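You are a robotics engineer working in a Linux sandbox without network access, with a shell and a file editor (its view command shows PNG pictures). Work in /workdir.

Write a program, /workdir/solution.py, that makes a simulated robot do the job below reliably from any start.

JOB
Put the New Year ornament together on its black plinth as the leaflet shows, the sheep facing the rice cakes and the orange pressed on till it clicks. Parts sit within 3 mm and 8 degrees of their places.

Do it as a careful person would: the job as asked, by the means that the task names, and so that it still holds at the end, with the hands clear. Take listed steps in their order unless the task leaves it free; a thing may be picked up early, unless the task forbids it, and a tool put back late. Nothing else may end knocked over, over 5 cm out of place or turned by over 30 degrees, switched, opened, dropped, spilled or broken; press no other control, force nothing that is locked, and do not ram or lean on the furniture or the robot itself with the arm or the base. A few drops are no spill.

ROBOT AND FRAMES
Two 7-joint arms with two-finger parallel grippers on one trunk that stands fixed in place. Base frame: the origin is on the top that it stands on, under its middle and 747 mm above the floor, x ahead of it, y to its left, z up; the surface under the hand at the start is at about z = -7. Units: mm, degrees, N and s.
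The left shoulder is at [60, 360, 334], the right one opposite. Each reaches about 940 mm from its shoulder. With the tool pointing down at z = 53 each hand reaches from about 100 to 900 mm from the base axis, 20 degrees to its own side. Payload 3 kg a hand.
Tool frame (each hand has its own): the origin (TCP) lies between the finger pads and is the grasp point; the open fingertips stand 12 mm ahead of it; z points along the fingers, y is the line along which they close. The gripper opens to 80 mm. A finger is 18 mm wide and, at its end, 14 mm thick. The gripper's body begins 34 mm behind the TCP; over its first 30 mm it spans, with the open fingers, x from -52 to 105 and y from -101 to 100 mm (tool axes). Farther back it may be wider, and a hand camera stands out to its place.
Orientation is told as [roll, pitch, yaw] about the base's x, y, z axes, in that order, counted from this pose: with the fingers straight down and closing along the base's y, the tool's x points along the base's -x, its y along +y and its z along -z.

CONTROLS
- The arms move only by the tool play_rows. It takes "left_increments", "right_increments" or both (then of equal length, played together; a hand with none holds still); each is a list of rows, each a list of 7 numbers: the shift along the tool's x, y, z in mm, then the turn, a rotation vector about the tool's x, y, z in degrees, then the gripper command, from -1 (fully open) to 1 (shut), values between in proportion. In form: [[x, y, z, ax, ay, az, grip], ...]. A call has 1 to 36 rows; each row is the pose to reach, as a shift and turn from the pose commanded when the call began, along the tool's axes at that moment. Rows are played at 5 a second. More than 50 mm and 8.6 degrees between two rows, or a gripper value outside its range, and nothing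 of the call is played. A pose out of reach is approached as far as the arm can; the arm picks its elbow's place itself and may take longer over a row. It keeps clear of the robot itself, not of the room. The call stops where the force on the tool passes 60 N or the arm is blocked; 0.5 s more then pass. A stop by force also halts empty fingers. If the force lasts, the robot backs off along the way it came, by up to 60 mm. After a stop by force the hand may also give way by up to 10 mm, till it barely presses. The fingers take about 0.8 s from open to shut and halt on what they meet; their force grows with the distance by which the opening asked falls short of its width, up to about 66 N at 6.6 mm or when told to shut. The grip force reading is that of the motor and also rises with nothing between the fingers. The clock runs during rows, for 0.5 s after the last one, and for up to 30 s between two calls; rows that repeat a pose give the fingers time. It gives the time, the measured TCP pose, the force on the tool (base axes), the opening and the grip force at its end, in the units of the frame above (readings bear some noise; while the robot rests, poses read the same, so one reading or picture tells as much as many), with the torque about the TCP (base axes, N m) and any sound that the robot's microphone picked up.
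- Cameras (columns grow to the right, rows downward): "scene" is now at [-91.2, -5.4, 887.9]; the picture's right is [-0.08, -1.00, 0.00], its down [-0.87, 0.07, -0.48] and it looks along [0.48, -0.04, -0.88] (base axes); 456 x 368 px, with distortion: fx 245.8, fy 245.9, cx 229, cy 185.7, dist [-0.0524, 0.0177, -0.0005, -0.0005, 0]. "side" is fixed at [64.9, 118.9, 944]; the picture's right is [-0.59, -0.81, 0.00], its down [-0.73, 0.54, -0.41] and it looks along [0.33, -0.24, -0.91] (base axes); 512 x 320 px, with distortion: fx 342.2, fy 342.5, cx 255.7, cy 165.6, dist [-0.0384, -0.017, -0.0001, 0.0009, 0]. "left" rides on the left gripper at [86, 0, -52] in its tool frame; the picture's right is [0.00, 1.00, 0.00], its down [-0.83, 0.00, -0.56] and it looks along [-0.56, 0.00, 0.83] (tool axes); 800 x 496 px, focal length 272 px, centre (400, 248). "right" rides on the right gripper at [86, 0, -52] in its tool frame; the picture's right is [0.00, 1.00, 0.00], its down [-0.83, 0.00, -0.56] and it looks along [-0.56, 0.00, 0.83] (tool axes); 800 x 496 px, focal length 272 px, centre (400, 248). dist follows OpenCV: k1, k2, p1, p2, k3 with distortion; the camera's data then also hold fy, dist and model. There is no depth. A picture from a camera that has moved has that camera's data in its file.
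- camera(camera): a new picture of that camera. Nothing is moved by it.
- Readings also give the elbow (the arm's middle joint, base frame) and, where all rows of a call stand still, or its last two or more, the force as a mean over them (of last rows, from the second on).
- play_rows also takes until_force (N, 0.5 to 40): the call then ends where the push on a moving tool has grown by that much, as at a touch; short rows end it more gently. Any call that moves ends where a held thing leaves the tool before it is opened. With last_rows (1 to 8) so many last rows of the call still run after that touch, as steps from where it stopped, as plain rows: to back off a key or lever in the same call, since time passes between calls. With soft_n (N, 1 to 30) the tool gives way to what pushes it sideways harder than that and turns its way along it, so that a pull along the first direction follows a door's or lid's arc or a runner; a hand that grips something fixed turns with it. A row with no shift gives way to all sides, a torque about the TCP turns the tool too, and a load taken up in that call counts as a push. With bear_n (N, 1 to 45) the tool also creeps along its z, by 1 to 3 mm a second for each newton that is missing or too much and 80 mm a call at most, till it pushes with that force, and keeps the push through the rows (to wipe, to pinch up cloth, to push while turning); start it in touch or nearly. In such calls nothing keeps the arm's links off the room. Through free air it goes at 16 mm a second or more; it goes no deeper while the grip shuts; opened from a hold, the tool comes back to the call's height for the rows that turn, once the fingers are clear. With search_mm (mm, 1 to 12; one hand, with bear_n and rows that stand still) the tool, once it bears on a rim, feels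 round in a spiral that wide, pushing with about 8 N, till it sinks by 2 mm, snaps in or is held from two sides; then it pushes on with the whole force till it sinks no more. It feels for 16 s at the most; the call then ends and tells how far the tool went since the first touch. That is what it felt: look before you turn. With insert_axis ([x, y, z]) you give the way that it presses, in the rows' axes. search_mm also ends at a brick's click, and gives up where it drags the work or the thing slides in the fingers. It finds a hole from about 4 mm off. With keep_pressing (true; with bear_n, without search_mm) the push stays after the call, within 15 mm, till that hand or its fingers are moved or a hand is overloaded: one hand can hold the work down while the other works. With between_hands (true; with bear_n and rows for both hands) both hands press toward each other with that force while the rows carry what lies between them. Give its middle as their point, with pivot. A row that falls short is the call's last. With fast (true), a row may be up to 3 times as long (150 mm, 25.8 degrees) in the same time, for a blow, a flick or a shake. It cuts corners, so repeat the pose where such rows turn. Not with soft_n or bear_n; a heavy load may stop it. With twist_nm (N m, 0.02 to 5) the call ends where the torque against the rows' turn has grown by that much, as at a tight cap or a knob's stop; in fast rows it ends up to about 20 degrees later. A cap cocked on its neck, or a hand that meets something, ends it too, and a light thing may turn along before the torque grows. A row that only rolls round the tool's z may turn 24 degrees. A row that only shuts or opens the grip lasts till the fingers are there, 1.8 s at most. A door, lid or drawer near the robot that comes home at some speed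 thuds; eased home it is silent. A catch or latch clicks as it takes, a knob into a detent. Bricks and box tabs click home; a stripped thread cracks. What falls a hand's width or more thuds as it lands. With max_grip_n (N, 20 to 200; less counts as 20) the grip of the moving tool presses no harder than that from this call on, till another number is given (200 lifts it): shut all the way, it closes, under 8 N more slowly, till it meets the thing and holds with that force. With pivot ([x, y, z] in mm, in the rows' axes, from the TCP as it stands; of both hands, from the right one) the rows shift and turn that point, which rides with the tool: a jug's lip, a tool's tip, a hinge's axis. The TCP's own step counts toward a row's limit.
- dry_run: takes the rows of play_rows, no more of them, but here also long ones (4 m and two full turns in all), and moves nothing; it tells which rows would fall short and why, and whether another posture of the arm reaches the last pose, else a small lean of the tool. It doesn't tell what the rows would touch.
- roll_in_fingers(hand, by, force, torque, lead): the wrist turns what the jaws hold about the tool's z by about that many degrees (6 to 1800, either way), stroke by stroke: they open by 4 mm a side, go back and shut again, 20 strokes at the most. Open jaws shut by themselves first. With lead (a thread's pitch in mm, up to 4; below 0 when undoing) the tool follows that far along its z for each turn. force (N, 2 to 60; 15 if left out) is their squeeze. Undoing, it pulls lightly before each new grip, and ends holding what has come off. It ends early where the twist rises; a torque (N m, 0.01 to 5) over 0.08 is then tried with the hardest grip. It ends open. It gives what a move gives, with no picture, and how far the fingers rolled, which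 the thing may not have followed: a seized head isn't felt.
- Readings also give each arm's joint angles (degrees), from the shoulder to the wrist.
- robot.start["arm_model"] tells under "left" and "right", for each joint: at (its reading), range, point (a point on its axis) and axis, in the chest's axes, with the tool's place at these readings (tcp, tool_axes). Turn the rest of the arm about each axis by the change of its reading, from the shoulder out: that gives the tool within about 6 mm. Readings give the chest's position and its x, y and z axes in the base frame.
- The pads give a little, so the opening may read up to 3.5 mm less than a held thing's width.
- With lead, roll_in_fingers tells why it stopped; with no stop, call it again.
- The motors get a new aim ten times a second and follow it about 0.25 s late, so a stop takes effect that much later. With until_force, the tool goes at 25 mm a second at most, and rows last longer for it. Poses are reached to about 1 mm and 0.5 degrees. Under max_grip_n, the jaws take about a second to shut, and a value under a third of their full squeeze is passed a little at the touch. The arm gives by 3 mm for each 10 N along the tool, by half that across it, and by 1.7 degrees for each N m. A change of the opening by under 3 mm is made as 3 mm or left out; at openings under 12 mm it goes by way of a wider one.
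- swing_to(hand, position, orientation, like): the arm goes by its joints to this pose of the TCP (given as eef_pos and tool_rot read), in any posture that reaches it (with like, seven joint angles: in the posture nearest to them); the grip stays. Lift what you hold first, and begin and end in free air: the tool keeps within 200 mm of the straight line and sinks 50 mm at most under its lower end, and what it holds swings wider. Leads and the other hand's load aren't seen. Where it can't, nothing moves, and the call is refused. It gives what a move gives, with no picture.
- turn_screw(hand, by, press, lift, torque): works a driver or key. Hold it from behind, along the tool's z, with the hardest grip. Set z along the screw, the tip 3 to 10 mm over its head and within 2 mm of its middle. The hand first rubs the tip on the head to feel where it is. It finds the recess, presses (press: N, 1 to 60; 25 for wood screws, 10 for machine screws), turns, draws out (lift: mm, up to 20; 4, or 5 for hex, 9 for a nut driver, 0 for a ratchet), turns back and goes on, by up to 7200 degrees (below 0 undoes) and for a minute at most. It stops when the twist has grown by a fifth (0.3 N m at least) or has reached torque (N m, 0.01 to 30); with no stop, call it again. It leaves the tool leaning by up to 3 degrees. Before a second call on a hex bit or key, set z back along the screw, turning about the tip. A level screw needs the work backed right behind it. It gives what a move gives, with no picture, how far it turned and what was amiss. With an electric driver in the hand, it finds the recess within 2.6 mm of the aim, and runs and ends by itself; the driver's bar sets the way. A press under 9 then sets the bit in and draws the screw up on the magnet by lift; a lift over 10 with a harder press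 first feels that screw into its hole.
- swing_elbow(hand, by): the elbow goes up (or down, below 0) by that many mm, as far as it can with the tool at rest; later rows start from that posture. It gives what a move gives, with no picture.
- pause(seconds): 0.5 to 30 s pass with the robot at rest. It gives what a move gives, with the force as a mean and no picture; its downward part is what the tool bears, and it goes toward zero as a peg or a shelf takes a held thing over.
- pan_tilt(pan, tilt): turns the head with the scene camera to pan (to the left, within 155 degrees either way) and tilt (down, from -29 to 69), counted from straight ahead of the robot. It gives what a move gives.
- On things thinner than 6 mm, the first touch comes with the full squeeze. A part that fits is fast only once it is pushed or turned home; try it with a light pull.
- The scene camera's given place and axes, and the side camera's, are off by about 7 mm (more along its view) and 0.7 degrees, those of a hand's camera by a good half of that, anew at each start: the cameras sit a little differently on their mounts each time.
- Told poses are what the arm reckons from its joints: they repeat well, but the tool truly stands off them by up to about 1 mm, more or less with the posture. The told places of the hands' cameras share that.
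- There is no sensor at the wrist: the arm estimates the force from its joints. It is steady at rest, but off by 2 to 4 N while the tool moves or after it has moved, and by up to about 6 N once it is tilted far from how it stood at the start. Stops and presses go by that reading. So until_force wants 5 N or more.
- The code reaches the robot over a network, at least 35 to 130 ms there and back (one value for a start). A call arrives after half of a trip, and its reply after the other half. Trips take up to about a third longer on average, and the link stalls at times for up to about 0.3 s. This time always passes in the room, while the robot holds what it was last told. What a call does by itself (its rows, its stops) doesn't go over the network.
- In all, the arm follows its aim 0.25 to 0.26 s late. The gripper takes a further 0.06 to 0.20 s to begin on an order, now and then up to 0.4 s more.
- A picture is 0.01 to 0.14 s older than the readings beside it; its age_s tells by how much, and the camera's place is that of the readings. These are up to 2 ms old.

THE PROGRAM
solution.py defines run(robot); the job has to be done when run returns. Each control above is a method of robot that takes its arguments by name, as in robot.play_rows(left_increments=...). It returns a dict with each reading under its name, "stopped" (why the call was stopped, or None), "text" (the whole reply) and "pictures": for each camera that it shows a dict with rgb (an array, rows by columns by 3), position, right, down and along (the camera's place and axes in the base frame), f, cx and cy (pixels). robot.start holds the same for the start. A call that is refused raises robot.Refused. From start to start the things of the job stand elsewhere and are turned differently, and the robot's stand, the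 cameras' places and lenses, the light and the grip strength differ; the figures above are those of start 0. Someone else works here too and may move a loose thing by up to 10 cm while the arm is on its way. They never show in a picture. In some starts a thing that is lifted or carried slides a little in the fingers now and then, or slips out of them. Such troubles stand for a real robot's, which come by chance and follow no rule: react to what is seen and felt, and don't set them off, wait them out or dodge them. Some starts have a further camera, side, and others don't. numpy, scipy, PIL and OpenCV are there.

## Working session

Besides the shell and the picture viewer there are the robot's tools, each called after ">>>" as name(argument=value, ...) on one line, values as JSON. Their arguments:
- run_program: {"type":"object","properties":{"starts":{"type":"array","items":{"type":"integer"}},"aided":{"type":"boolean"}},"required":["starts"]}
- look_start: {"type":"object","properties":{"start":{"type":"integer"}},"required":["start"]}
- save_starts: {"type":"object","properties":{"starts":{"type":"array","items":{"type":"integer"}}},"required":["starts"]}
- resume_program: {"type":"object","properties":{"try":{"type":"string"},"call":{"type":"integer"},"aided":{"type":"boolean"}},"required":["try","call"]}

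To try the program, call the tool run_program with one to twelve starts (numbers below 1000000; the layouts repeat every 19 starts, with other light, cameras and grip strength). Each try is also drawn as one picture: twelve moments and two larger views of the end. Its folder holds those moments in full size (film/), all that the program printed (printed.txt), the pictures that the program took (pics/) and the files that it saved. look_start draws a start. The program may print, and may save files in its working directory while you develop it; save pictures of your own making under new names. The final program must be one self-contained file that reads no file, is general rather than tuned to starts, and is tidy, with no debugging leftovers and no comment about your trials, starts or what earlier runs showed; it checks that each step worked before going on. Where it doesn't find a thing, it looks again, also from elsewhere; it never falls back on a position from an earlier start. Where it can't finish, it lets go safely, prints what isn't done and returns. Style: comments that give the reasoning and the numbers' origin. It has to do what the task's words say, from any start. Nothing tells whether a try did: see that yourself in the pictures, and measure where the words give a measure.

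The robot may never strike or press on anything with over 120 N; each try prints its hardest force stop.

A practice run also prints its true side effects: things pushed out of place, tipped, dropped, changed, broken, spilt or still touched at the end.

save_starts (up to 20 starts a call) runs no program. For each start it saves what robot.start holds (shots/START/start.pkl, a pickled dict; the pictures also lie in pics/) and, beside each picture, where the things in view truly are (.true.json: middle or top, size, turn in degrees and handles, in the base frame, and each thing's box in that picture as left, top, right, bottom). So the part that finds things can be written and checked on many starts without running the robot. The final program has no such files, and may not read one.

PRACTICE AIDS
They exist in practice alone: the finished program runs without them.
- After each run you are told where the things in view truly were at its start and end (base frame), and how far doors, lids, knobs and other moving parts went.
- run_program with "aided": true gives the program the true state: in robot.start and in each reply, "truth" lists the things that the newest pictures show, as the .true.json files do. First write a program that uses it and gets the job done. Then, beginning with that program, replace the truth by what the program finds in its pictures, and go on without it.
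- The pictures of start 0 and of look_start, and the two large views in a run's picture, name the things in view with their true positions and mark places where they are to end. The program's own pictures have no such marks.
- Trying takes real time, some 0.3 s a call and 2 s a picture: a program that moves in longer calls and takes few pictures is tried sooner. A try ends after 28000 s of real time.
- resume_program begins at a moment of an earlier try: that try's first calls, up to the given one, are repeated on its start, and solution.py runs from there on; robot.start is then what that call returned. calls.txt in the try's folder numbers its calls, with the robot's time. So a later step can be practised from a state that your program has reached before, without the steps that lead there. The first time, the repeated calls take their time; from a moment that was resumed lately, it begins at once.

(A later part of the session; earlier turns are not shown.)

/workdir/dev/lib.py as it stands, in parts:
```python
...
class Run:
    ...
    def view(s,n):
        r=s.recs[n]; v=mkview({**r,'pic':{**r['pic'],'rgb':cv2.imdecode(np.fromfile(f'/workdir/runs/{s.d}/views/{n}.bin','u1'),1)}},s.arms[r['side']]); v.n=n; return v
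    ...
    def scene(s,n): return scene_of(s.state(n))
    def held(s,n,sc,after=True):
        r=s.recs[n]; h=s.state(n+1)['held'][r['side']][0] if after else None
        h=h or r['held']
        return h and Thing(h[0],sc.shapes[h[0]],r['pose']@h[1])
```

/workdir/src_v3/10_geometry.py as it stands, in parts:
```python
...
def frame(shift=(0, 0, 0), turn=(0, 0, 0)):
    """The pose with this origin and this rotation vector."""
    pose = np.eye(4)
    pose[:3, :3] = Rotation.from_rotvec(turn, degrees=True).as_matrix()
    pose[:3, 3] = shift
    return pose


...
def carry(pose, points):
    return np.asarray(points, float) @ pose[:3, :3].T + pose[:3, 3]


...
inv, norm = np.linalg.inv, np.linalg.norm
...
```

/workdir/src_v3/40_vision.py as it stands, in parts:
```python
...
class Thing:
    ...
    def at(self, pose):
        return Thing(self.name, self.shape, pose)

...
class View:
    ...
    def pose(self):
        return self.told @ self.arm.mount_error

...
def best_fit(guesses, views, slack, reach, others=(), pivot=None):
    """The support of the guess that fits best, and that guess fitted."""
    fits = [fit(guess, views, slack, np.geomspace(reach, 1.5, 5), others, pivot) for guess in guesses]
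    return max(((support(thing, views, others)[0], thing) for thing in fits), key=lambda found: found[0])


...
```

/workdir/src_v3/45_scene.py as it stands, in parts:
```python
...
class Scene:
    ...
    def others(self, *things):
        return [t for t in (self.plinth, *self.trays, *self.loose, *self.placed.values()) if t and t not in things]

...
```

```bash
cd /workdir && cat src/45_scene.py; cat dev/lib.py; cat dev/trace.py
```

```text
# ---------------------------------------------------------------- what is where

SURE, FOUND, DOUBTED = 0.5, 0.3, 0.2  # a thing in its place has a support of 0.4 to 0.8, a mere guess of about 0.1
CLEARLY = 0.06  # by chance, one fit may be this much better than another
WHOLE_TABLE = (370, 0), (290, 640)  # middle and half size of the part of the table that the arms work on


def turned(name, pose):
    """The poses that look like this one."""
    return np.array([pose @ spin(a) for a in (range(0, 360, 15) if name in ROUND else [0])])


def likelihood(found):
    """For comparing fits: parts mostly stand upright, so another rest has to fit a little better."""
    score, thing = found
    return score + 0.03 * (thing.pose[2, 2] > 0.95)


class Scene:
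    """The table and the things on it, as last seen."""

    def __init__(self):
        self.table = -5.0  # the middle of its range, until it is measured
        self.leaflet = self.plinth = None
        self.trays, self.loose = [], []
        self.placed = {}  # the part of each step that is done
        self.resize(0.965)

    def resize(self, scale):
        self.scale = scale
        self.shapes = {name: Shape(model, 1 if name in ('leaflet', 'easel') else scale) for name, model in MODELS.items()}

    def new(self, name, turn=(0, 0, 0), floor=0.0):
        """A thing turned like that, with its lowest point that far over the table."""
        shape, pose = self.shapes[name], frame(turn=turn)
        return Thing(name, shape, raised(pose, self.table + floor - carry(pose, shape.corners)[:, 2].min()))

    def others(self, *things):
        return [t for t in (self.plinth, *self.trays, *self.loose, *self.placed.values()) if t and t not in things]

    def seat(self, step):
        return self.plinth.pose @ frame(np.multiply(step.seat, self.scale))

    def goals(self, step):
        """The poses in which a part may be let go at its seat, each with a cost."""
        seat = self.seat(step)
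        goals = [(0, pose) for pose in turned(step.name, seat)]
        if step.name == 'sheep':
            # The bamboo behind it is in the way of an upright hand. Tipped forward on its front edge by up
            # to 14 degrees, the sheep's base still fits its shallow socket, and falls back into it.
            edge = frame((0, -10.7 * self.scale, 0))
            goals += [(1 + tip / 10, seat @ frame((0, 0.5, 0)) @ edge @ frame(turn=(tip, 0, 0)) @ inv(edge)) for tip in (8, 11, 14)]
        return goals

    def lifted(self, tool, part):
        """Where the hand goes with a part that it has just gripped: out of any rack or socket, or off the peg."""
        on_peg = norm(carry(inv(self.plinth.pose), part.middle)[:2] - np.multiply((0, -12), self.scale)) < 10
        return raised(tool, 65 if on_peg else 30)

    def missing(self):
        """The names of the parts whose places aren't known."""
        wanted = collections.Counter(step.name for step in STEPS)
        return list((wanted - collections.Counter(part.name for part in self.others())).elements())

    def move_plinth(self, pose):
        for part in self.placed.values():
            part.pose = pose @ inv(self.plinth.pose) @ part.pose
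        self.plinth.pose = pose

    def grounded(self, thing):
        """The thing let down on to the table or, if it is a part, on to what is under most of its middle."""
        eye = np.array((*thing.middle[:2], self.table + 1000))
        rays = np.array(list(itertools.product((-9, 0, 9), (-9, 0, 9), [-1000])), float)
        bases = [t for t in self.others() if t not in self.loose] if thing.name in RESTS else []
        drop = np.percentile(np.min([base.cast(eye, rays)[0] for base in bases] + [np.ones(9)], 0), 75)
        return thing.at(raised(thing.pose, eye[2] - 1000 * drop - thing.bottom))

    def settle(self, thing, views, others, off=6.0):
        """Fit a resting thing that is up to off mm out; gives its support and the thing."""
        views = sorted((v for v in views if v.shows(v.project(thing.middle), -thing.shape.radius)),
                       key=lambda v: norm(v.pose[:3, 3] - thing.middle))[:4]
        if not views:
            return 0, thing
        axis = thing.pose[:3, 2]
        rolls = thing.name in ('bamboo', *ROUND) and abs(axis[2]) < 0.3
        tilt = 0.3 if abs(axis[2]) > 0.99 else 4
        pivot, roll = frame(thing.middle) @ spin(np.degrees(np.arctan2(axis[1], axis[0]))), 30 if rolls else tilt
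        if thing.name in RACKS and axis[2] > 0.99:  # a board may lean in its rack
            pivot, roll = thing.pose, 2
        slack = off, off, 0.6, roll, tilt, 12 * min(1, 50 / thing.shape.radius)
        reach = np.clip(off * views[0].focal / norm(views[0].pose[:3, 3] - thing.middle), 3, 14)
        return best_fit([thing], views, slack, reach, others, pivot)

    def pin_down(self, thing, views, others, off=6.0):
        """Like settle. But an edge may be taken for its neighbour, so a poor fit is begun again from all round."""
        fits = [self.settle(thing, views, others, min(off, 4))]
        if fits[0][0] < SURE:
            fits += [self.settle(thing.at(frame(carry(spin(a), (off, 0, 0))) @ thing.pose), views, others, 0.75 * off)
                     for a in range(0, 360, 60)]
        return max(fits, key=lambda found: found[0])

    def best_twin(self, thing, views, others):
        """Like settle, for the best of the poses that the thing may have been mistaken for and its own."""
        poses = [thing.pose @ twin for twin in [np.eye(4), *TWINS.get(thing.name, [])]]
        return max((self.settle(thing.at(pose), views, others, 3) for pose in poses), key=likelihood)

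    def chart(self, views, area=WHOLE_TABLE, step=3.0, blind=()):
        """A map of that part of the table, leaving out the leaflet, which has pictures of all the parts."""
        return Map(views, (*area[0], self.table), np.array(area[1]), step, [t for t in (self.leaflet, *blind) if t])

    def find(self, name, chart, yaws=(-180, 180), floor=0.0):
        """The likeliest place on the chart for one more thing of that name, lying any way, and its support."""
        others, finds = [o for o in self.others() if not o.name == name == 'plinth'], []
        taken = [o.middle for o in others if (o.name in RESTS) == (name in RESTS)]
        solids = [self.plinth] if name in RESTS else []
        for turn in RESTS.get(name, [(0, 0, 0)]):
            thing = self.new(name, turn, floor)
            step = min(30, np.degrees(1.5 * chart.step / np.abs(thing.shape.corners[:, :2]).max()))
            turns = np.zeros(1) if name in ROUND and turn[1] % 180 == 0 else np.arange(*yaws, step)
            guesses = [t for t in map(self.grounded, chart.search(thing, turns, 14))
                       if all(norm(t.middle - middle) > 18 for middle in taken) and all(t.distance(o) > -7 for o in solids)]
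            fits = [self.settle(t, chart.views, others, 2 * chart.step) for t in guesses[:5 if finds else 10]]
            if fits:
                best = max(fits, key=lambda found: found[0])[1]
                best = self.pin_down(self.grounded(best), chart.views, others, 1.5 * chart.step)[1]
                finds.append(self.best_twin(best, chart.views, others))
                if finds[-1][0] > SURE and name not in ROUND:  # those look much the same either way up
                    break
        return max(finds, key=likelihood, default=(0, None))

    def find_tray(self, chart):
        """Add a tray, turned so that its rack fits, and the screen or the sign if it stands in that rack."""
        score, tray = self.find('tray', chart, (0, 180))
        if score < DOUBTED:
            return
        options = []
        for name, turn in itertools.product(RACKS, (0, 90, 180, 270)):
            if all(other.name != name + ' tray' for other in self.trays):
                whole = Thing(name + ' tray', self.shapes[name + ' tray'], tray.pose @ spin(turn))
                whole = self.settle(whole, chart.views, self.others(), 4)[1]
                score, part = self.settle(self.racked(whole), chart.views, self.others() + [whole], 2)
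                options.append((score + 2 * support(whole, chart.views, self.others() + [part])[0], score, whole, part))
        _, score, whole, part = max(options, key=lambda option: option[0])
        self.trays.append(self.grounded(self.pin_down(self.grounded(whole), chart.views, self.others() + [part], 3)[1]))
        if score > DOUBTED and part.name in self.missing():
            self.loose.append(part)

    def racked(self, tray):
        name = tray.name.split()[0]
        return Thing(name, self.shapes[name], tray.pose @ frame(np.multiply(RACKS[name], self.scale)))

    def find_missing(self, views, area=WHOLE_TABLE):
        """Look in the pictures for whatever has no known place. The plinth's colours are much like the
        parts', so it comes last."""
        chart = self.chart(views, area, blind=[self.plinth, *self.placed.values()])
        for _ in range(2 - len(self.trays)):
            self.find_tray(chart)
        for name in self.missing():
            for score, part in self.candidates(name, chart):
                if score > FOUND:
                    self.loose.append(part)
                    break

    def candidates(self, name, chart):
        """Places for a part with their supports: in its rack, anywhere on the chart, and close by or on the plinth."""
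        for tray in self.trays:
            if tray.name == name + ' tray':
                yield self.pin_down(self.racked(tray), chart.views, self.others(), 2)
        yield self.find(name, chart, floor=FLOOR / 2)
        chart = self.chart(chart.views, (self.plinth.middle[:2], (190, 190)))
        score, part = max((self.find(name, chart, floor=floor) for floor in (0, SLAB, STAND)), key=lambda found: found[0])
        yield score - 0.08, part
import sys,glob,time,pickle; sys.path.insert(0,'/workdir/dev')
for _f in sorted(glob.glob('/workdir/src/*.py')): exec(compile(open(_f).read(),_f,'exec'))
np.set_printoptions(precision=2,suppress=True,linewidth=170)
from types import SimpleNamespace as NS
class FakeArm:
    def __init__(s,side): s.side=side; s.mount_error=np.eye(4); s.held=None
def mkview(l,arm):
    arm.pose,arm.gap=l['pose'],l['gap']; v=View(l['pic'],arm); v.tag=l.get('tag'); return v
vec=lambda M:np.r_[M[:3,3],turn_of(M)]
def oldsets():
    CAL,PL,_=pickle.load(open('/workdir/dev/cal.pkl','rb')); out=[]
    FN={'screen':'goldscreen','bamboo':'bamboodecoration','large cake':'largecake','small cake':'smallcake','orange':'woodenorange','sign':'greetingsign','sheep':'claysheep'}
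    for d,cal in CAL:
        log,truth=pickle.load(open(f'/workdir/{d}/log.pkl','rb')); arms={s:FakeArm(s) for s in SIDE}
        for s in SIDE: arms[s].mount_error=cal[s]@frame(turn=(-.5/272*57.3,0,0))
        pl=[p for p in PL if p[0]==d][0]
        things=[('plinth',pl[1])]+[(n,P) for n,f in FN.items() for dd,P,s in pickle.load(open(f'/workdir/dev/fit_{f}.pkl','rb'))[1] if dd==d]
        out.append(NS(d=d,views=[mkview(l,arms[l['side']]) for l in log[1:]],truth=truth,scale=pl[2],table=pl[1][2,3],things=things,arms=arms))
    return out
def draw(view,things,sc=3,pad=15,full=False,others=()):
    px=np.vstack([view.project(Edges(t,view,1,others,1.5).points) for t in things]+[view.project(things[0].middle)[None]])
    lo=np.clip(px.min(0)-pad,0,(780,480)).astype(int); hi=np.maximum(px.max(0)+pad,lo+10).astype(int)
    if full: lo,hi=np.array([0,0]),np.array([800,496])
    im=view.rgb[lo[1]:hi[1],lo[0]:hi[0]]; im=np.clip(im*min(2,240/np.percentile(im,99)),0,255).astype('u1')
    im=cv2.resize(im,None,fx=sc,fy=sc,interpolation=cv2.INTER_CUBIC)
    for p in (px-lo+.5)*sc-.5: cv2.circle(im,tuple(np.round(p).astype(int).tolist()),0 if sc<5 else 1,(0,255,255),-1)
    return np.ascontiguousarray(im[::-1,::-1])
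def sheet(ims,out,width=1600):
    rows=[];cur=[];w=0
    for im in ims:
        if cur and w+im.shape[1]>width: rows.append(cur);cur=[];w=0
        cur.append(im);w+=im.shape[1]
    rows.append(cur); W=max(sum(i.shape[1] for i in r) for r in rows)
    S=np.zeros((sum(max(i.shape[0] for i in r) for r in rows),W,3),'u1');y=0
    for r in rows:
        x=0
        for i in r: S[y:y+i.shape[0],x:x+i.shape[1]]=i;x+=i.shape[1]
        y+=max(i.shape[0] for i in r)
    cv2.imwrite(out,S[...,::-1])
TN={'gold screen':'screen','bamboo decoration':'bamboo','large rice cake':'large cake','small rice cake':'small cake','wooden orange':'orange','greeting sign':'sign','clay sheep':'sheep','ornament plinth':'plinth','ornament leaflet':'leaflet','rice cake board':'sign tray','gold screen board':'screen tray'}
def truth_of(S):
    import json
    out={}
    for f in glob.glob(f'/workdir/shots/{S}/pics/*.true.json'):
        for t in json.load(open(f))['things']: out[(t['name'],tuple(t['centre']))]=t
    return list(out.values())
def true_scene(truth):
    sc=Scene(); pl=[t for t in truth if t['name']=='ornament plinth'][0]
    sc.table=pl['foot_top_z'][0]; sc.resize(pl['size'][0]/220)
    for t in truth:
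        n=TN.get(t['name'])
        if not n: continue
        th=sc.new(n,(0,t['tilt'],0) if n=='orange' else (t['tilt'],0,0))
        P=spin(t['yaw'])@th.pose; P[:2,3]=0; m=carry(P,th.shape.middle) if n!='leaflet' else np.zeros(3)
        P[:2,3]=np.array(t['centre'][:2])-m[:2]; P[2,3]+=t['foot_top_z'][0]-sc.table if n!='leaflet' else 0
        if n=='leaflet': P[2,3]=sc.table
        th.pose=P
        if n=='plinth': sc.plinth=th
        elif n=='leaflet': sc.leaflet=th
        elif 'tray' in n: sc.trays.append(th)
        else: sc.loose.append(th)
    return sc
def scene_of(st):
    sc=Scene(); sc.table=st['table']; sc.resize(st['scale']); T=lambda d:d and Thing(d[0],sc.shapes[d[0]],d[1].copy())
    sc.leaflet,sc.plinth=T(st['leaflet']),T(st['plinth']); sc.trays,sc.loose,pl=[[*map(T,st[k])] for k in ('trays','loose','placed')]; sc.placed=dict(zip(st.get('steps') and [STEPS[k] for k in st['steps']] or STEPS,pl))
    return sc
class Run:
    def __init__(s,d):
        s.d=d; s.recs,s.end=pickle.load(open(f'/workdir/runs/{d}/views.pkl','rb')); s.arms={k:FakeArm(k) for k in SIDE}
        for k in SIDE: s.arms[k].mount_error=s.end['mounts'][k]
    def view(s,n):
        r=s.recs[n]; v=mkview({**r,'pic':{**r['pic'],'rgb':cv2.imdecode(np.fromfile(f'/workdir/runs/{s.d}/views/{n}.bin','u1'),1)}},s.arms[r['side']]); v.n=n; return v
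    def state(s,n): return s.recs[n]['state'] if n<len(s.recs) else s.end
    def scene(s,n): return scene_of(s.state(n))
    def held(s,n,sc,after=True):
        r=s.recs[n]; h=s.state(n+1)['held'][r['side']][0] if after else None
        h=h or r['held']
        return h and Thing(h[0],sc.shapes[h[0]],r['pose']@h[1])


# ================= development tracing (not part of the final program)
import pickle, time, traceback, os
np.set_printoptions(precision=2, suppress=True, linewidth=200)
_log = open('trace.txt', 'w'); _views = []; _truth = [None]; os.makedirs('views', exist_ok=True); _n = [0]; _t0 = time.process_time(); _depth = [0]
def _p(*a): print('%4d %4.0f' % (_n[0], time.process_time() - _t0), '  ' * _depth[0], *a, file=_log, flush=True)
def _vec(M): return np.r_[M[:3, 3], turn_of(M)]
def _show(x):
    if isinstance(x, Thing): return '%s%s' % (x.name, _vec(x.pose).round(1))
    if isinstance(x, Arm): return x.side
    if isinstance(x, View): return 'view%d' % x.n
    if isinstance(x, Pick): return 'Pick(%s %s grip%s w%.1f)' % (x.arm.side, x.joints.round(), unfold(x.grip.pose).round(1), x.grip.width)
    if isinstance(x, Step): return x.name
    if isinstance(x, np.ndarray): return str((unfold(x) if x.shape == (4, 4) else x).round(1))
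    if isinstance(x, (list, tuple)): return '[%d]' % len(x) if len(x) > 5 else '(' + ', '.join(map(_show, x)) + ')'
    if isinstance(x, (float, np.floating)): return '%.2f' % x
    return str(x)[:60] if not isinstance(x, Map) else 'map'
def _wrap(cls, name, enter=False, after=None):
    f = getattr(cls, name, None)
    if f is None: return
    def g(self, *a, **k):
        if enter: _p('>', name, *map(_show, a))
        _depth[0] += enter
        try: r = f(self, *a, **k)
        except Trouble as e:
            _p('!', name, e); raise
        finally: _depth[0] -= enter
        if not enter or r is not None or after: _p('<' if enter else '=', name, *([] if enter else map(_show, a[:2])), '->', _show(r), after(self, *a) if after else '')
        return r
    setattr(cls, name, g)
class _Robot:
    def __init__(s, r): s.r = r; s.start = r.start; s.Refused = r.Refused
    def __getattr__(s, name):
        def g(**k):
            o = getattr(s.r, name)(**k); _n[0] += 1
            if name == 'camera': _truth[0] = o.get('truth')
            opts = {a: b for a, b in k.items() if 'increments' not in a and a != 'insert_axis'}
            if name == 'play_rows':
                side = 'left' if 'left_increments' in k else 'right'; rows = k[side + '_increments']
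                extra = [l for l in o['text'].split('\n') if l and not l.startswith(('time_s', 'left_', 'right_', 'chest', 'head', 'left joints', 'right joints', 'stopped', 'stops so'))]
                if opts or o['stopped'] or len(rows) <= 2 and not np.any(np.round(rows[-1][:6], 3)) or extra:
                    _p('play', side[0], len(rows), np.round(rows[-1], 1), opts, '| pos', o[side + '_eef_pos'], 'F', o[side + '_force'], 'gap', o[side + '_finger_gap'], o[side + '_grip_force'], '|', (o['stopped'] or '').split('): ')[-1][:45], extra or '')
            elif name == 'dry_run' and 'every row' not in o['text']: _p('dry', o['text'][:200])
            return o
        return g
_init = View.__init__
_play = Arm.play
def _pl(self, poses, **o):
    r = _play(self, poses, **o); w, t = apart(self.pose, poses[-1])
    if not o and (w > 3 or t > 2): _p('MISS', self.side, _vec(inv(poses[-1]) @ self.pose).round(1), self.joints)
    return r
Arm.play = _pl
def _vinit(self, picture, arm):
    _init(self, picture, arm); self.n = len(_views)
    _views.append(dict(side=arm.side, pose=arm.pose.copy(), gap=arm.gap, call=_n[0], held=arm.held and (arm.held.name, arm.held.pose), state=_state(), truth=_truth[0], joints=arm.joints, pic={**picture, 'rgb': None}))
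    open('views/%d.bin' % self.n, 'wb').write(cv2.imencode('.png', picture['rgb'])[1].tobytes())
View.__init__ = _vinit
_job = [None]
def _state():
    j = _job[0]; sc = j.scene; d = lambda t: t and (t.name, t.pose.copy())
    return dict(table=sc.table, scale=sc.scale, leaflet=d(sc.leaflet), plinth=d(sc.plinth), trays=[*map(d, sc.trays)], loose=[*map(d, sc.loose)],
                placed=[*map(d, sc.placed.values())], steps=[STEPS.index(k) for k in sc.placed], mounts={a.side: a.mount_error.copy() for a in j.arms}, busy=j.busy and j.busy.side,
                held={a.side: (d(a.held), a.opening) for a in j.arms})
_jinit = Job.__init__
def _ji(self, robot): _jinit(self, robot); _job[0] = self
Job.__init__ = _ji
_wrap(Job, 'survey', True, lambda j: 'scale %.3f table %.1f ' % (j.scene.scale, j.scene.table) + ' '.join(_show(t) for t in j.scene.others()))
_wrap(Job, 'calibrate', True, lambda j, arm, v: _vec(arm.mount_error))
for _name in 'do', 'take', 'insert', 'search_table', 'look_round', 'press', 'press_from_above', 'put_down', 'lower', 'inspect', 'verify', 'aim', 'finish': _wrap(Job, _name, True)
_wrap(Job, 'recheck'); _wrap(Job, 'bring'); _wrap(Job, 'sits'); _wrap(Job, 'look_at')
_wrap(Job, 'watch_held', after=lambda j, arm, *a: arm.held and unfold(inv(arm.held.pose)))
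_wrap(Job, 'watch_plinth', after=lambda j, *a: _show(j.scene.plinth))
_wrap(Scene, 'find'); _wrap(Job, 'fetch'); _wrap(Job, 'way_to'); _wrap(Arm, 'feel')
_settle = Scene.pin_down
def _st(self, thing, views, others, *a, **k):
    r = _settle(self, thing, views, others, *a, **k)
    if sys._getframe(1).f_code.co_name in ('take', 'insert', 'find_missing', 'seated'): _p('settle', thing.name, _show(views), '%.2f' % r[0], _vec(inv(thing.pose) @ r[1].pose))
    return r
import sys
Scene.pin_down = _st
_bf = best_fit
def best_fit(guesses, views, *a, **k):
    r = _bf(guesses, views, *a, **k); who = sys._getframe(1).f_code.co_name
    if who in ('sits', 'verify', 'fitted'):
        g = guesses[0].pose; ref = views[0].tool if who == 'fitted' else g
        _p('  fit', who, r[1].name, len(guesses), '%.2f' % r[0], _vec(inv(ref) @ r[1].pose @ inv(ref @ views[0].arm.taken if who == 'fitted' else g) @ ref).round(1))
    return r
_run = run
def run(robot):
    try: (globals().get('dev_run') or _run)(_Robot(robot))
    except Exception: _p(traceback.format_exc()); print(traceback.format_exc()[-600:])
    finally: pickle.dump((_views, _job[0] and _state()), open('views.pkl', 'wb'))
```

```bash
cd /workdir && cat src/30_arm.py; ls runs | tail -30; cat dev/tr.sh dev/show.py
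```

```text
# ---------------------------------------------------------------- the arms

SIDE = {'left': 1, 'right': -1}
OPEN = 80.0
SPARE, RELEASE = 14.0, 10.0  # the jaws are this much wider than a part as they come, and as they go
ROW_MM, ROW_DEGREES = 40.0, 8.0  # a little under the limits of play_rows

# The hand in the tool frame, from the robot's description and from pictures taken by the other hand.
HAND = Shape([
    ('white', np.vstack([box(19, 100, (-34, -35)), box(23, 104, (-45, -46)), box(32, 104, (-95, -128))])),
    ('black', box((-53, -25), 17, (-84, -43))),  # the small box opposite the camera
    ('black', np.array([[x, y, z] for x, z in ((73, -62), (96, -46), (116, -70), (95, -88), (30, -102), (30, -86))
                        for y in (-15, 15)])),  # the camera on its stalk
    ('white', lathe([(46, -105), (46, -200)], sides=12)),  # the last link
    ('white', box(28, (0, 92), (-160, -112)))])  # and the buttons on it
CAMERA, SIGHT = np.array([86., 0, -52]), np.array([-0.56, 0, 0.83])  # where its camera sits and looks
# One finger, with its pad's face at y = 0.
FINGER = Shape([('black', box(9, (0, 14), (-7, 12))),
                ('white', np.vstack([box(9.5, (5, 14.5), (-6, -7)), box(11, (4, 26.5), (-22, -35))]))])
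# The arms' bases with their plates, and the head's pole, as seen in the pictures.
TRUNK = Shape([('white', lathe([(92, 0), (75, 420)], (60, y), 12)) for y in (360, -360)]
              + [('dark', box((-60, 162), (y - 97, y + 97), (-5, 8))) for y in (360, -360)]
              + [('dark', lathe([(60, 0), (40, 600)], (-20, 0), 12))])

# The left arm while it waits, turned out to its side: shoulder and upper arm, as far as the robot's guard keeps off them.
WAITING = Shape([('white', lathe([(85, -160), (85, 160)], sides=12)[:, [2, 0, 1]] + (60, 360, 334)),
                 ('white', np.vstack([lathe([(85, 334)], (60, 360), 12), lathe([(125, 620), (100, 730)], (60, 240), 12)]))])


def finger_frames(gap):
    return [frame((0, gap / 2, 0)), frame((0, -gap / 2, 0), (0, 0, 180))]


def fingertips(pose, gap):
    """The height of the fingers' lowest corner."""
    return min(carry(pose @ finger, FINGER.corners)[:, 2].min() for finger in finger_frames(gap))


def tool_pose(position, yaw=0.0, lean=(0, 0, 0)):
    """The tool pointing down, turned by yaw and then leant by a level rotation vector."""
    return frame(position, lean) @ spin(yaw) @ DOWN


def unfold(pose):
    """The inverse of tool_pose, as one vector: position, yaw, lean."""
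    lean = turn_between(-UP, pose[:3, 2])
    return np.r_[pose[:3, 3], heading(frame(turn=-lean) @ pose @ DOWN), lean]


def line(start, goal, extra_turn=0, step=ROW_MM, bow=0.0):
    """Poses from start to goal, a row apart. Lean and yaw change apart, so the hand never leans more
    than at one of the ends; extra_turn (+-360) takes the yaw the long way round, and bow bends the
    middle of the way forward."""
    a = unfold(start)
    change = unfold(goal) - a
    change[3] = wrap(change[3]) + extra_turn
    rows = int(max((norm(change[:3]) + 3 * bow) / step, (abs(change[3]) + norm(change[4:])) / ROW_DEGREES)) + 1
    shares = np.arange(1, rows + 1) / rows
    steps = a + np.outer(shares, change)
    steps[:, 0] += bow * np.sin(np.pi * shares)
    poses = np.tile(np.eye(4), (rows, 1, 1))
    turns = Rotation.from_rotvec(steps[:, 4:], degrees=True) * Rotation.from_euler('z', steps[:, 3], degrees=True)
    poses[:, :3, :3], poses[:, :3, 3] = turns.as_matrix() @ DOWN[:3, :3], steps[:, :3]
    return list(poses)


class Kinematics:
    """One arm's joints, from robot.start['arm_model']."""

    def __init__(self, start, side):
        model, chest = start['arm_model'][side], np.eye(4)
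        chest[:3, :3], chest[:3, 3] = np.transpose(start['chest axes']), start['chest position']
        self.rest, self.limits = np.array(model['at']), np.array(model['range']).T
        self.points = carry(chest, model['point'])
        self.axes = np.array(model['axis']) @ chest[:3, :3].T
        self.axes /= norm(self.axes, axis=1)[:, None]
        self.cross = np.cross(np.eye(3), self.axes[:, None])
        tool = frame(model['tcp'])
        tool[:3, :3] = Rotation.from_matrix(np.transpose(model['tool_axes'])).as_matrix()
        self.tool = chest @ tool

    def forward(self, joints):
        """The tool's pose, and a point on each joint's axis and its direction."""
        a = np.radians(joints - self.rest)[:, None, None]
        moves = np.tile(np.eye(4), (7, 1, 1))
        moves[:, :3, :3] += np.sin(a) * self.cross + (1 - np.cos(a)) * self.cross @ self.cross
        moves[:, :3, 3] = self.points - np.einsum('kij,kj->ki', moves[:, :3, :3], self.points)
        for k in range(1, 7):
            moves[k] = moves[k - 1] @ moves[k]
        points = np.einsum('kij,kj->ki', moves[:, :3, :3], self.points) + moves[:, :3, 3]
        return moves[6] @ self.tool, points, np.einsum('kij,kj->ki', moves[:, :3, :3], self.axes)

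    def follow(self, joints, poses, margin):
        """The joint angles along a path, or None where they near a limit or the wrist would flip.
        Like the robot's own controller it takes the smallest joint step each time."""
        track, joints = [], np.array(joints, float)
        low = np.minimum(self.limits[0] + margin, joints - 0.5)
        high = np.maximum(self.limits[1] - margin, joints + 0.5)
        for goal in poses:
            before = joints.copy()
            for _ in range(3):
                pose, points, axes = self.forward(joints)
                miss = goal[:3, :3] @ pose[:3, :3].T
                error = np.r_[(goal[:3, 3] - pose[:3, 3]) / 1000, (miss - miss.T)[[2, 0, 1], [1, 2, 0]] / 2]
                if norm(error) < 1e-3:
                    break
                jacobian = np.vstack([np.cross(axes, pose[:3, 3] - points).T / 1000, axes.T])
                joints = joints + np.degrees(jacobian.T @ np.linalg.solve(jacobian @ jacobian.T + 1e-6 * np.eye(6), error))
            if np.abs(joints - before).max() > 28 - margin or (joints < low).any() or (joints > high).any():
                return None
            track.append(joints)
        return track

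    def balls(self, joints):
        """Centres and radii of balls that cover the links from the elbow to the wrist."""
        tool, points, axes = self.forward(joints)
        elbow, wrist, across = points[3], points[5], axes[5]
        along = axes[4] * np.sign(axes[4] @ (wrist - elbow))
        motor = points[6] - 115 * tool[:3, 2]
        centres = [elbow, wrist - 300 * along, wrist - 210 * along, wrist, motor]
        centres += [wrist - back * along + side * across for back in (0, 70, 140) for side in (-78, 78)]
        return np.array(centres), np.array([115, 70, 70, 62, 62, 55, 55, 42, 42, 42, 42])


class Room:
    """What the arm has to keep clear of: the table's plane and points on everything else."""

    def __init__(self, table, clouds):
        self.table, self.things = table, cKDTree(np.vstack([np.zeros((0, 3)), *clouds]))
        self.points = np.asfortranarray(np.vstack([TRUNK.cloud, *clouds]), np.float32)

    def near(self, pose, middle, half):
        """The points in a box that rides with a pose, in that pose's frame."""
        back = inv(pose @ frame(middle)).astype(np.float32)
        local = back[:3, :3] @ self.points.T + back[:3, 3:]
        return local[:, (np.abs(local) < np.float32(half)[:, None]).all(0)].T + middle

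    def hand_clearance(self, pose, gap, floor=-np.inf):
        """Distances of the hand's body and of its fingers from the room; for the fingers, from what is over that floor."""
        near = self.near(pose, (30, 0, -95), (115, 135, 135))
        body = HAND.distance(near[near[:, 2] < -8]).min(initial=carry(pose, HAND.corners)[:, 2].min() - self.table)
        x, y, z = near.T
        near = near[(np.abs(x) < 35) & (np.abs(y) < gap / 2 + 50) & (z > -55) & (near @ pose[2, :3] + pose[2, 3] > floor + 2)]
        fingers = min(FINGER.distance(near * (1, side, 1) - (0, gap / 2, 0)).min(initial=np.inf) for side in (1, -1))
        return body, min(fingers, fingertips(pose, gap) - self.table) if floor < self.table - 9 else fingers

    def part_clearance(self, pose, shape):
        near = self.near(pose, shape.middle, np.ptp(shape.corners, axis=0) / 2 + 25)
        return shape.distance(near).min(initial=carry(pose, shape.corners)[:, 2].min() - self.table)

    def arm_clearance(self, arm, joints, tool):
        """Distance of an arm's links from the room, and of its hand too from the other arm.
        The balls are roomy and the robot guards itself, so they may reach 30 mm into the robot."""
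        centres, radii = arm.model.balls(joints)
        things = np.minimum(self.things.query(centres, distance_upper_bound=200)[0], centres[:, 2] - self.table)
        mirror = (1, -SIDE[arm.side], 1)
        robot = np.minimum(TRUNK.distance(centres), WAITING.distance(centres * mirror)) + 30
        return min((np.minimum(things, robot) - radii).min(), WAITING.distance(carry(tool, HAND.cloud[::23]) * mirror).min())


class Trouble(Exception):
    """A step didn't go as meant; it is tried again from how things are then."""


class Slip(Trouble):
    """A part has left the fingers."""


class Arm:
    """One arm and its hand: where they are, and the calls that move them."""

    def __init__(self, robot, side):
        self.robot, self.side, self.model = robot, side, Kinematics(robot.start, side)
        self.shoulder = self.model.points[1]
        self.opening = OPEN
        self.held = None  # a Thing, with its pose in the tool's frame as last seen
        self.taken = None  # and that pose as the fingers took it, or as it lay after a slide
        self.width = 0.0  # the gap at which they took it
        self.clicked = False
        self.mount_error = np.eye(4)  # how its camera truly sits, counted from its told pose
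        self.note(robot.start)

    def note(self, reply):
        self.reply = reply
        self.pose = frame(reply[self.side + '_eef_pos'])
        self.pose[:3, :3] = Rotation.from_euler('xyz', reply[self.side + '_tool_rot'], degrees=True).as_matrix()
        self.pose = self.pose @ DOWN
        self.joints = np.array(reply[self.side + '_joint angles'])
        self.gap = reply[self.side + '_finger_gap']
        self.clicked |= bool(re.search('heard:.*(snap|click)', reply.get('text') or ''))
        if self.held and (self.gap < 0.45 * self.width or 'left the tool' in (reply['stopped'] or '')):
            name, self.held = self.held.name, None
            self.grip(self.width + RELEASE)  # or they would shut on the peg, and lift the plinth by it
            raise Slip(f'the {name} slipped out of the fingers')

    def rows(self, poses):
        """Rows count from the measured pose, so that each call makes up for what the last fell short.
        Their rotation vectors keep growing past half a turn, so that the way round stays the same."""
        rows, turn = [], np.zeros(3)
        for step in inv(self.pose) @ np.array(poses):
            short = turn_of(step)
            turn = min((short, short - 360 * short / max(norm(short), 1e-9)), key=lambda option: norm(option - turn))
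            rows.append([*step[:3, 3].tolist(), *turn.tolist(), 1 - 2 * self.opening / OPEN])
        return {self.side + '_increments': rows}

    def gets_along(self, legs):
        """The robot's own word on whether the arm can follow a path without meeting itself."""
        stride = sum(map(len, legs)) // (36 - len(legs)) + 1
        poses = [pose for leg in legs for pose in leg[::-stride][::-1]]
        return not poses or 'would fall short' not in self.robot.dry_run(**self.rows(poses))['text']

    def play(self, poses, **options):
        """One call; returns why it stopped early, or None."""
        self.note(self.robot.play_rows(**self.rows(poses), **options))
        return self.reply['stopped']

    def travel(self, *legs):
        """Go through free air, halting after each leg so that no corner is cut."""
        for leg in legs:
            for k in range(0, len(leg), 20):  # 20 rows turn by less than half a turn
                end, stopped = leg[k:k + 20][-1], self.play(leg[k:k + 20])
                if not stopped and 3 < apart(self.pose, end)[0] < 20:  # the arm springs back after a push
                    stopped = self.play(line(self.pose, end))
                way, turn = apart(self.pose, end)
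                if stopped or way > 8 or turn > 4:
                    raise Trouble(f'the {self.side} arm did not get through ({stopped or "out of reach"})')

    def move(self, goal, step=ROW_MM):
        self.travel(line(self.pose, goal, step=step))

    def place(self, goal):
        """A move ends up to 1 mm off, and the sockets have half that for play; so make up for it."""
        for _ in range(3):
            self.move(goal, 10)
            if apart(self.pose, goal)[0] < 0.3:
                break

    def feel(self, goal, force=8.0, step=2.0):
        """Go straight to the goal, or till the hand meets something; returns how far it fell short.
        A stop comes 0.25 s late, which at 2 mm a row adds some 8 N."""
        self.play(line(self.pose, goal, step=max(step, apart(self.pose, goal)[0] / 35))[:36], until_force=force)
        return apart(self.pose, goal)[0]

    def search(self, width):
        """Bear down and feel round for the opening."""
        self.play([self.pose] * 2, bear_n=10, search_mm=width, insert_axis=(-self.pose[2, :3]).tolist())

    def grip(self, opening):
        self.opening = min(opening, OPEN)
        self.play([self.pose] * 2)

    def look(self):
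        return View(self.robot.camera(camera=self.side)['pictures'][self.side], self)

    def posture(self, bearing, yaw=0.0, elbow=0.0):
        """Joints that hold the hand about 400 mm up, well over the leaflet, pointing down with this yaw
        and at this bearing from the shoulder."""
        mirror = -SIDE[self.side]
        return np.array([mirror * (bearing - elbow * 0.8), -30, mirror * elbow, 137, 0, 73, mirror * (bearing - yaw)], float)

    def swing(self, joints):
        pose = self.model.forward(joints)[0]
        angles = Rotation.from_matrix((pose @ DOWN)[:3, :3]).as_euler('xyz', degrees=True)
        self.note(self.robot.swing_to(hand=self.side, position=pose[:3, 3].tolist(), orientation=angles.tolist(),
                                      like=joints.tolist()))
007_start16
007_start2
007_start3
007_start4
007_start6
007_start8
008_start0
009_start0
010_start0
010_start3
011_start10
011_start3
011_start4
011_start5
011_start6
011_start8
012_start10
012_start4
012_start5
012_start8
013_start1
013_start2
013_start7
013_start9
014_start11
014_start12
014_start13
014_start14
014_start15
014_start7
#!/bin/bash
# tr.sh RUN 'from-regex' N [skip] : compact trace
grep -v "fit fitted\|look_at\|= way_to.*-> (\|= feel\|recheck.*-> () \|= fetch.*True\|< aim\|> aim\|watch_plinth\|> verify\|fit sits" /workdir/runs/$1/trace.txt | sed -n "/$2/,\$p" | sed -E "s/hand would fall short: row [0-9, ]+/ /; s/hand out of reach, approached as far as the arm can: row [0-9, ]+/ OOR /; s/the force on the tool changed by as much as w/TOUCH/; s/\{'until_force': ([0-9.]+)\}/uf\1/; s/ +/ /g; s/\. / /g; s/-0 /0 /g; s/; another posture.*//" | cut -c1-${W:-200} | tail -n +${4:-1} | head -$3
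# show.py RUN n [n...] : views with the next state's models drawn; n may be like 12:3 (zoom 3 on the held part) or 12f (full, clean)
exec(open('/workdir/dev/lib.py').read())
R=Run(sys.argv[1]); ims=[]
for a in sys.argv[2:]:
    n=int(a.split(':')[0].rstrip('f')); v=R.view(n); sc=R.scene(n+1); h=R.held(n,sc); things=sc.others()+([h] if h else [])
    z=float(a.split(':')[1]) if ':' in a else 1
    im=np.clip(v.rgb*min(2,245/np.percentile(v.rgb,99)),0,255).astype('u1'); im=cv2.resize(im,None,fx=z,fy=z,interpolation=cv2.INTER_CUBIC)
    if 'f' not in a:
        for t in things:
            for p in (v.project(Edges(t,v,1,[o for o in things if o is not t],2).points)+.5)*z-.5: cv2.circle(im,tuple(np.round(p).astype(int).tolist()),0 if z<3 else 1,(0,255,255),-1)
    if z>1:
        c=(v.project(h.middle if h else carry(v.tool,(0,0,60)))*z).astype(int); w=260; c=np.clip(c,w,(im.shape[1]-w,im.shape[0]-w)); im=im[c[1]-w:c[1]+w,c[0]-w:c[0]+w]
    im=np.ascontiguousarray(im[::-1,::-1]); cv2.putText(im,str(n),(5,20),0,.7,(255,255,0),2); ims.append(im)
sheet(ims,'/workdir/v/a.png')
```

```bash
cd /workdir && grep -n "do screen" -A 45 runs/014_start15/trace.txt | cut -c1-220
```

```text
54:  76   48  > do screen
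55-  80   49    > take screen[ 370.  -190.7    4.3   -0.1   -0.1   -0.9] Pick(right [ 29. -30.   0. 137.   0.  73.  30.] grip[ 0.   0.  87.4  0.   0.  -0.   0. ] w6.0)
56-  82   49      = recheck (view18) -> () 
57-  83   49      settle screen (view19) 0.68 [-0.34  1.4  -0.22  0.58  0.04  0.22]
58-  85   49      settle screen (view19, view20) 0.47 [ 3.28  1.1  -0.35  0.48  0.01  0.08]
59-  87   49      play r 9 [ 0.2 -0.3 25.2  0.1  0.1  0.3  0.5] {'until_force': 8.0} | pos [373.3, -190.4, 91.3] F [-0.2, 1.4, 1.0] gap 20.0 0.1 |  
60-  87   49      = feel [ 373.1 -190.3   91.3   -0.8    0.4   -0.1    0. ] -> 0.20 
61-  88   49      play r 2 [-0.  0.  0. -0. -0. -0.  1.] {} | pos [373.2, -190.6, 91.3] F [-0.3, 0.6, 1.1] gap 6.0 65.4 |  
62-  90   49        fit fitted screen 1 0.31 [ 0.2 -0.1 -0.2 -0.3  0.4  0.2]
63-  90   49        fit fitted screen 4 0.29 [ 0.5  0.2  9.9 -0.1  0.7  0. ]
64-  90   50        fit fitted screen 12 0.31 [ 0.7 -0.1 -0.7 -0.4 -9.1  0.3]
65-  90   50      = watch_held right view21 -> 0.31 [ 0.33  0.15 87.15  0.2  -0.3  -0.44  0.  ]
66-  90   50    = fetch screen[ 370.  -190.7    4.3   -0.1   -0.1   -0.9] ((0, [276.3  96.9  17.9 177.3   0.    0.    0. ])) -> True 
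67-  90   50    > insert right screen
68-  94   50      = recheck (view22) -> () 
69-  95   50      = bring right ((0, [276.3  96.9  17.9 177.3   0.    0.    0. ])) -> [276.3  96.9  17.9 177.3   0.    0.    0. ] 
70-  95   50      > aim right screen [276.3  96.9  17.9 177.3   0.    0.    0. ]
71-  96   50          fit fitted screen 1 0.31 [ 0.   0.3 -0.3 -0.4  0.3 -0. ]
72-  96   50          fit fitted screen 4 0.30 [ 0.2  0.4  5.8 -0.4  0.5 -0.1]
73-  96   51          fit fitted screen 12 0.28 [  0.1   0.2  -0.8  -0.4 -10.    0.1]
74-  96   51        = watch_held right view23 -> 0.31 [ 0.13 -0.26 87.03 -0.03 -0.36 -0.34  0.  ]
75-  96   51        = watch_plinth view23 screen -> 0.66 plinth[273.3  43.5  -1.9   0.    0.   -2.7]
76-  98   51          fit fitted screen 1 0.29 [ 0.   0.2 -0.3 -0.4  0.2  0.1]
77-  98   51          fit fitted screen 4 0.26 [ 0.1  0.5  9.6 -0.1 -0.  -0.2]
78-  98   52          fit fitted screen 12 0.26 [ 0.7  0.2 10.8  0.6 -9.5 -0.1]
79-  98   52        = watch_held right view24 -> 0.29 [ 0.09 -0.16 87.04  0.07 -0.35 -0.27  0.  ]
80-  98   52        = watch_plinth view24 screen -> 0.65 plinth[273.2  43.6  -2.    0.    0.   -2.7]
81-  98   52      < aim -> [275.7  97.1  17.8 177.3   0.    0.    0. ] 
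82-  98   52      > lower right [275.7  97.1  17.8 177.3   0.    0.    0. ] 11.91
83- 102   52        play r 8 [-0.3  0.4 15.   0.1  0.3  0.3  1. ] {'until_force': 8.0} | pos [276.0, 97.1, 116.7] F [0.8, -0.1, 1.8] gap 6.0 64.5 | the force on the tool changed by as much as w 
84- 102   52        = feel [275.8  97.  103.4  -2.6  -0.4  -0.3   0. ] -> 13.33 
85- 103   52          fit fitted screen 1 0.29 [ 0.1  0.1 -0.1 -0.3  0.3 -0. ]
86- 103   52          fit fitted screen 1 0.26 [ 0.4  0.5 11.6 -0.2  0.6 -0.3]
87- 103   53          fit fitted screen 12 0.26 [ 1.   0.1 -0.5 -0.3 -8.6  0.2]
88- 103   53        = watch_held right view25 -> 0.29 [ 0.18 -0.06 87.17 -0.01 -0.32 -0.4   0.  ]
89- 108   53        play r 8 [-0.2 -0.2 16.   0.1  0.4  0.   1. ] {'until_force': 8.0} | pos [277.0, 97.4, 116.8] F [1.7, 2.1, 1.1] gap 6.0 64.9 | the force on the tool changed by as much as w 
90- 108   53        = feel [277.1  97.  103.5  -2.7  -0.3  -0.4   0. ] -> 13.30 
91- 109   53          fit fitted screen 1 0.31 [ 0.   0.2 -0.3 -0.2  0.2  0.1]
92- 109   53          fit fitted screen 1 0.24 [ 0.   0.5 11.5  0.2 -0.1 -0.1]
93- 109   53          fit fitted screen 12 0.29 [ -0.1   0.3  -0.8  -0.4 -10.5   0.2]
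94- 109   53        = watch_held right view26 -> 0.31 [ 0.09 -0.24 87.04  0.14 -0.21 -0.3   0.  ]
95- 114   53        play r 8 [ 0.4 -0.2 14.7 -0.1  0.1 -0.4  1. ] {'until_force': 8.0} | pos [275.2, 98.0, 116.3] F [0.2, 1.0, 0.8] gap 6.0 65.0 | the force on the tool changed by as much as w 
96- 114   53        = feel [274.6  96.9 103.4  -2.6  -0.2  -0.3   0. ] -> 12.98 
97- 115   53          fit fitted screen 1 0.31 [ 0.  -0.  -0.2 -0.3  0.4 -0.1]
98- 115   53          fit fitted screen 1 0.30 [ 0.3  0.4 11.  -0.2  0.7 -0.3]
99- 115   54          fit fitted screen 12 0.28 [ 0.6 -0.1 -0.8 -0.4 -9.5  0.2]
```

```bash
cd /workdir && export OMP_NUM_THREADS=1 OPENBLAS_NUM_THREADS=1 && python3 dev/show.py 014_start15 19 20 21 24
```

```text
(no output)
```

View /workdir/v/a.png

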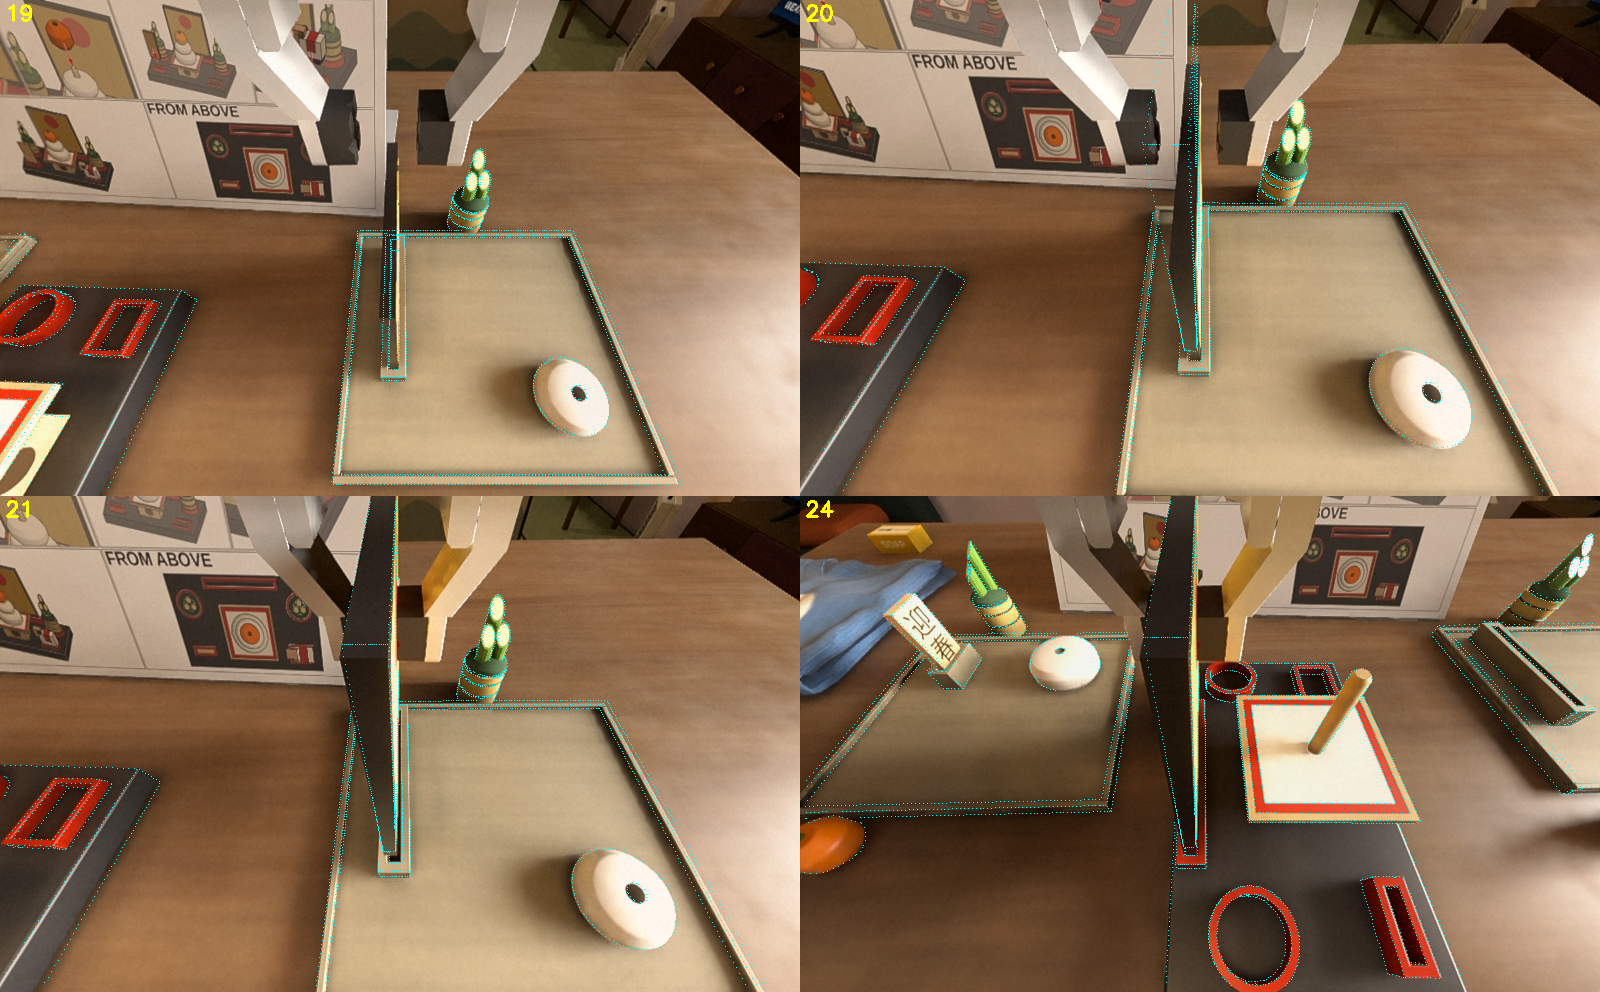

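```bash
cd /workdir && export OMP_NUM_THREADS=1 OPENBLAS_NUM_THREADS=1 && cat dev/slides.py; cat > /tmp/t.py <<'E'
exec(open('/workdir/dev/lib.py').read())
for d in sys.argv[1:]:
    R=Run(d); k=0
    for n,r in enumerate(R.recs):
        if r['held'] and r['held'][0]=='screen' and k<3:
            k+=1
            v=R.view(n); sc=R.scene(n); h=R.held(n,sc); v.held=[]
            tr=[t for t in r['truth'] or [] if t['name']=='gold screen'] if isinstance(r['truth'],list) else []
            e=carry(inv(h.pose),tr[0]['centre'])-h.shape.middle if tr else None
            out=[]
            for dx in range(-6,7,1):
                s,t=best_fit([h.at(h.pose@frame((dx,0,0)))],[v],(0.3,0.7,0.7,0.7,1,1.5),5,sc.others(),v.tool)
                out.append(s)
            print(d,n,e,np.array(out))
E
python3 /tmp/t.py 014_start15 014_start12 014_start13 014_start11
```

```text
# true slides of held parts (aided runs) vs. the estimate
exec(open('/workdir/dev/lib.py').read())
for d in sys.argv[1:]:
    R=Run(d); ref=None
    for n,r in enumerate(R.recs):
        if not r['held']: ref=None; continue
        name=r['held'][0]; c=[t for t in r['truth'] or [] if TN.get(t['name'])==name]
        if not c: continue
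        t=min(c,key=lambda t:norm(np.array(t['centre'])-r['pose'][:3,3])); loc=carry(inv(r['pose']),t['centre'])
        h=R.state(n+1)['held'][r['side']][0]; est=(h or r['held'])[1]
        if ref is None: ref=loc,est; last=0
        dt,de=loc-ref[0],vec(est@inv(ref[1]))
        if norm(dt)>2 or norm(de[:3])>2 or norm(de[3:])>2.5 or t['tilt']>2 and name!='sheep':
            print(d,n,name,'true',dt.round(1),'tilt',t['tilt'],'est',de.round(1) if h else '-', 'est tilt %.0f'%angle_between((r['pose']@est)[:3,2],UP))
014_start15 21 [-1.56  0.69  0.15] [0.28 0.29 0.33 0.38 0.38 0.34 0.32 0.31 0.31 0.31 0.3  0.3  0.3 ]
014_start15 22 [-2.63  0.86 -0.04] [0.33 0.35 0.44 0.45 0.42 0.39 0.36 0.34 0.32 0.32 0.32 0.32 0.31]
014_start15 23 [-2.97  0.18  0.65] [0.32 0.36 0.42 0.39 0.36 0.35 0.33 0.31 0.3  0.31 0.29 0.3  0.28]
014_start12 21 [-0.63  0.25  0.26] [0.39 0.4  0.42 0.45 0.52 0.55 0.48 0.45 0.43 0.4  0.39 0.38 0.35]
014_start12 22 [0.19 0.29 0.46] [0.34 0.35 0.38 0.4  0.44 0.45 0.48 0.46 0.46 0.44 0.48 0.6  0.56]
014_start12 23 [-0.26  0.28  0.31] [0.39 0.4  0.42 0.42 0.41 0.41 0.45 0.42 0.39 0.36 0.35 0.33 0.32]
014_start13 25 [ 1.05 -0.28  1.48] [0.45 0.47 0.51 0.52 0.53 0.6  0.62 0.67 0.62 0.6  0.51 0.45 0.4 ]
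014_start13 26 [ 0.77 -0.13  1.58] [0.43 0.43 0.44 0.44 0.48 0.5  0.55 0.57 0.52 0.51 0.49 0.48 0.44]
014_start13 27 [1.28 0.65 1.07] [0.46 0.45 0.45 0.47 0.47 0.49 0.5  0.54 0.52 0.51 0.49 0.46 0.43]
014_start11 21 [-0.78  0.21  0.45] [0.54 0.57 0.54 0.56 0.62 0.69 0.7  0.65 0.64 0.62 0.59 0.58 0.57]
014_start11 22 [0.19 1.01 1.06] [0.36 0.38 0.37 0.4  0.47 0.5  0.41 0.36 0.32 0.33 0.37 0.27 0.3 ]
014_start11 23 [0.34 0.74 0.8 ] [0.38 0.38 0.38 0.38 0.4  0.44 0.5  0.44 0.4  0.36 0.37 0.33 0.35]
```

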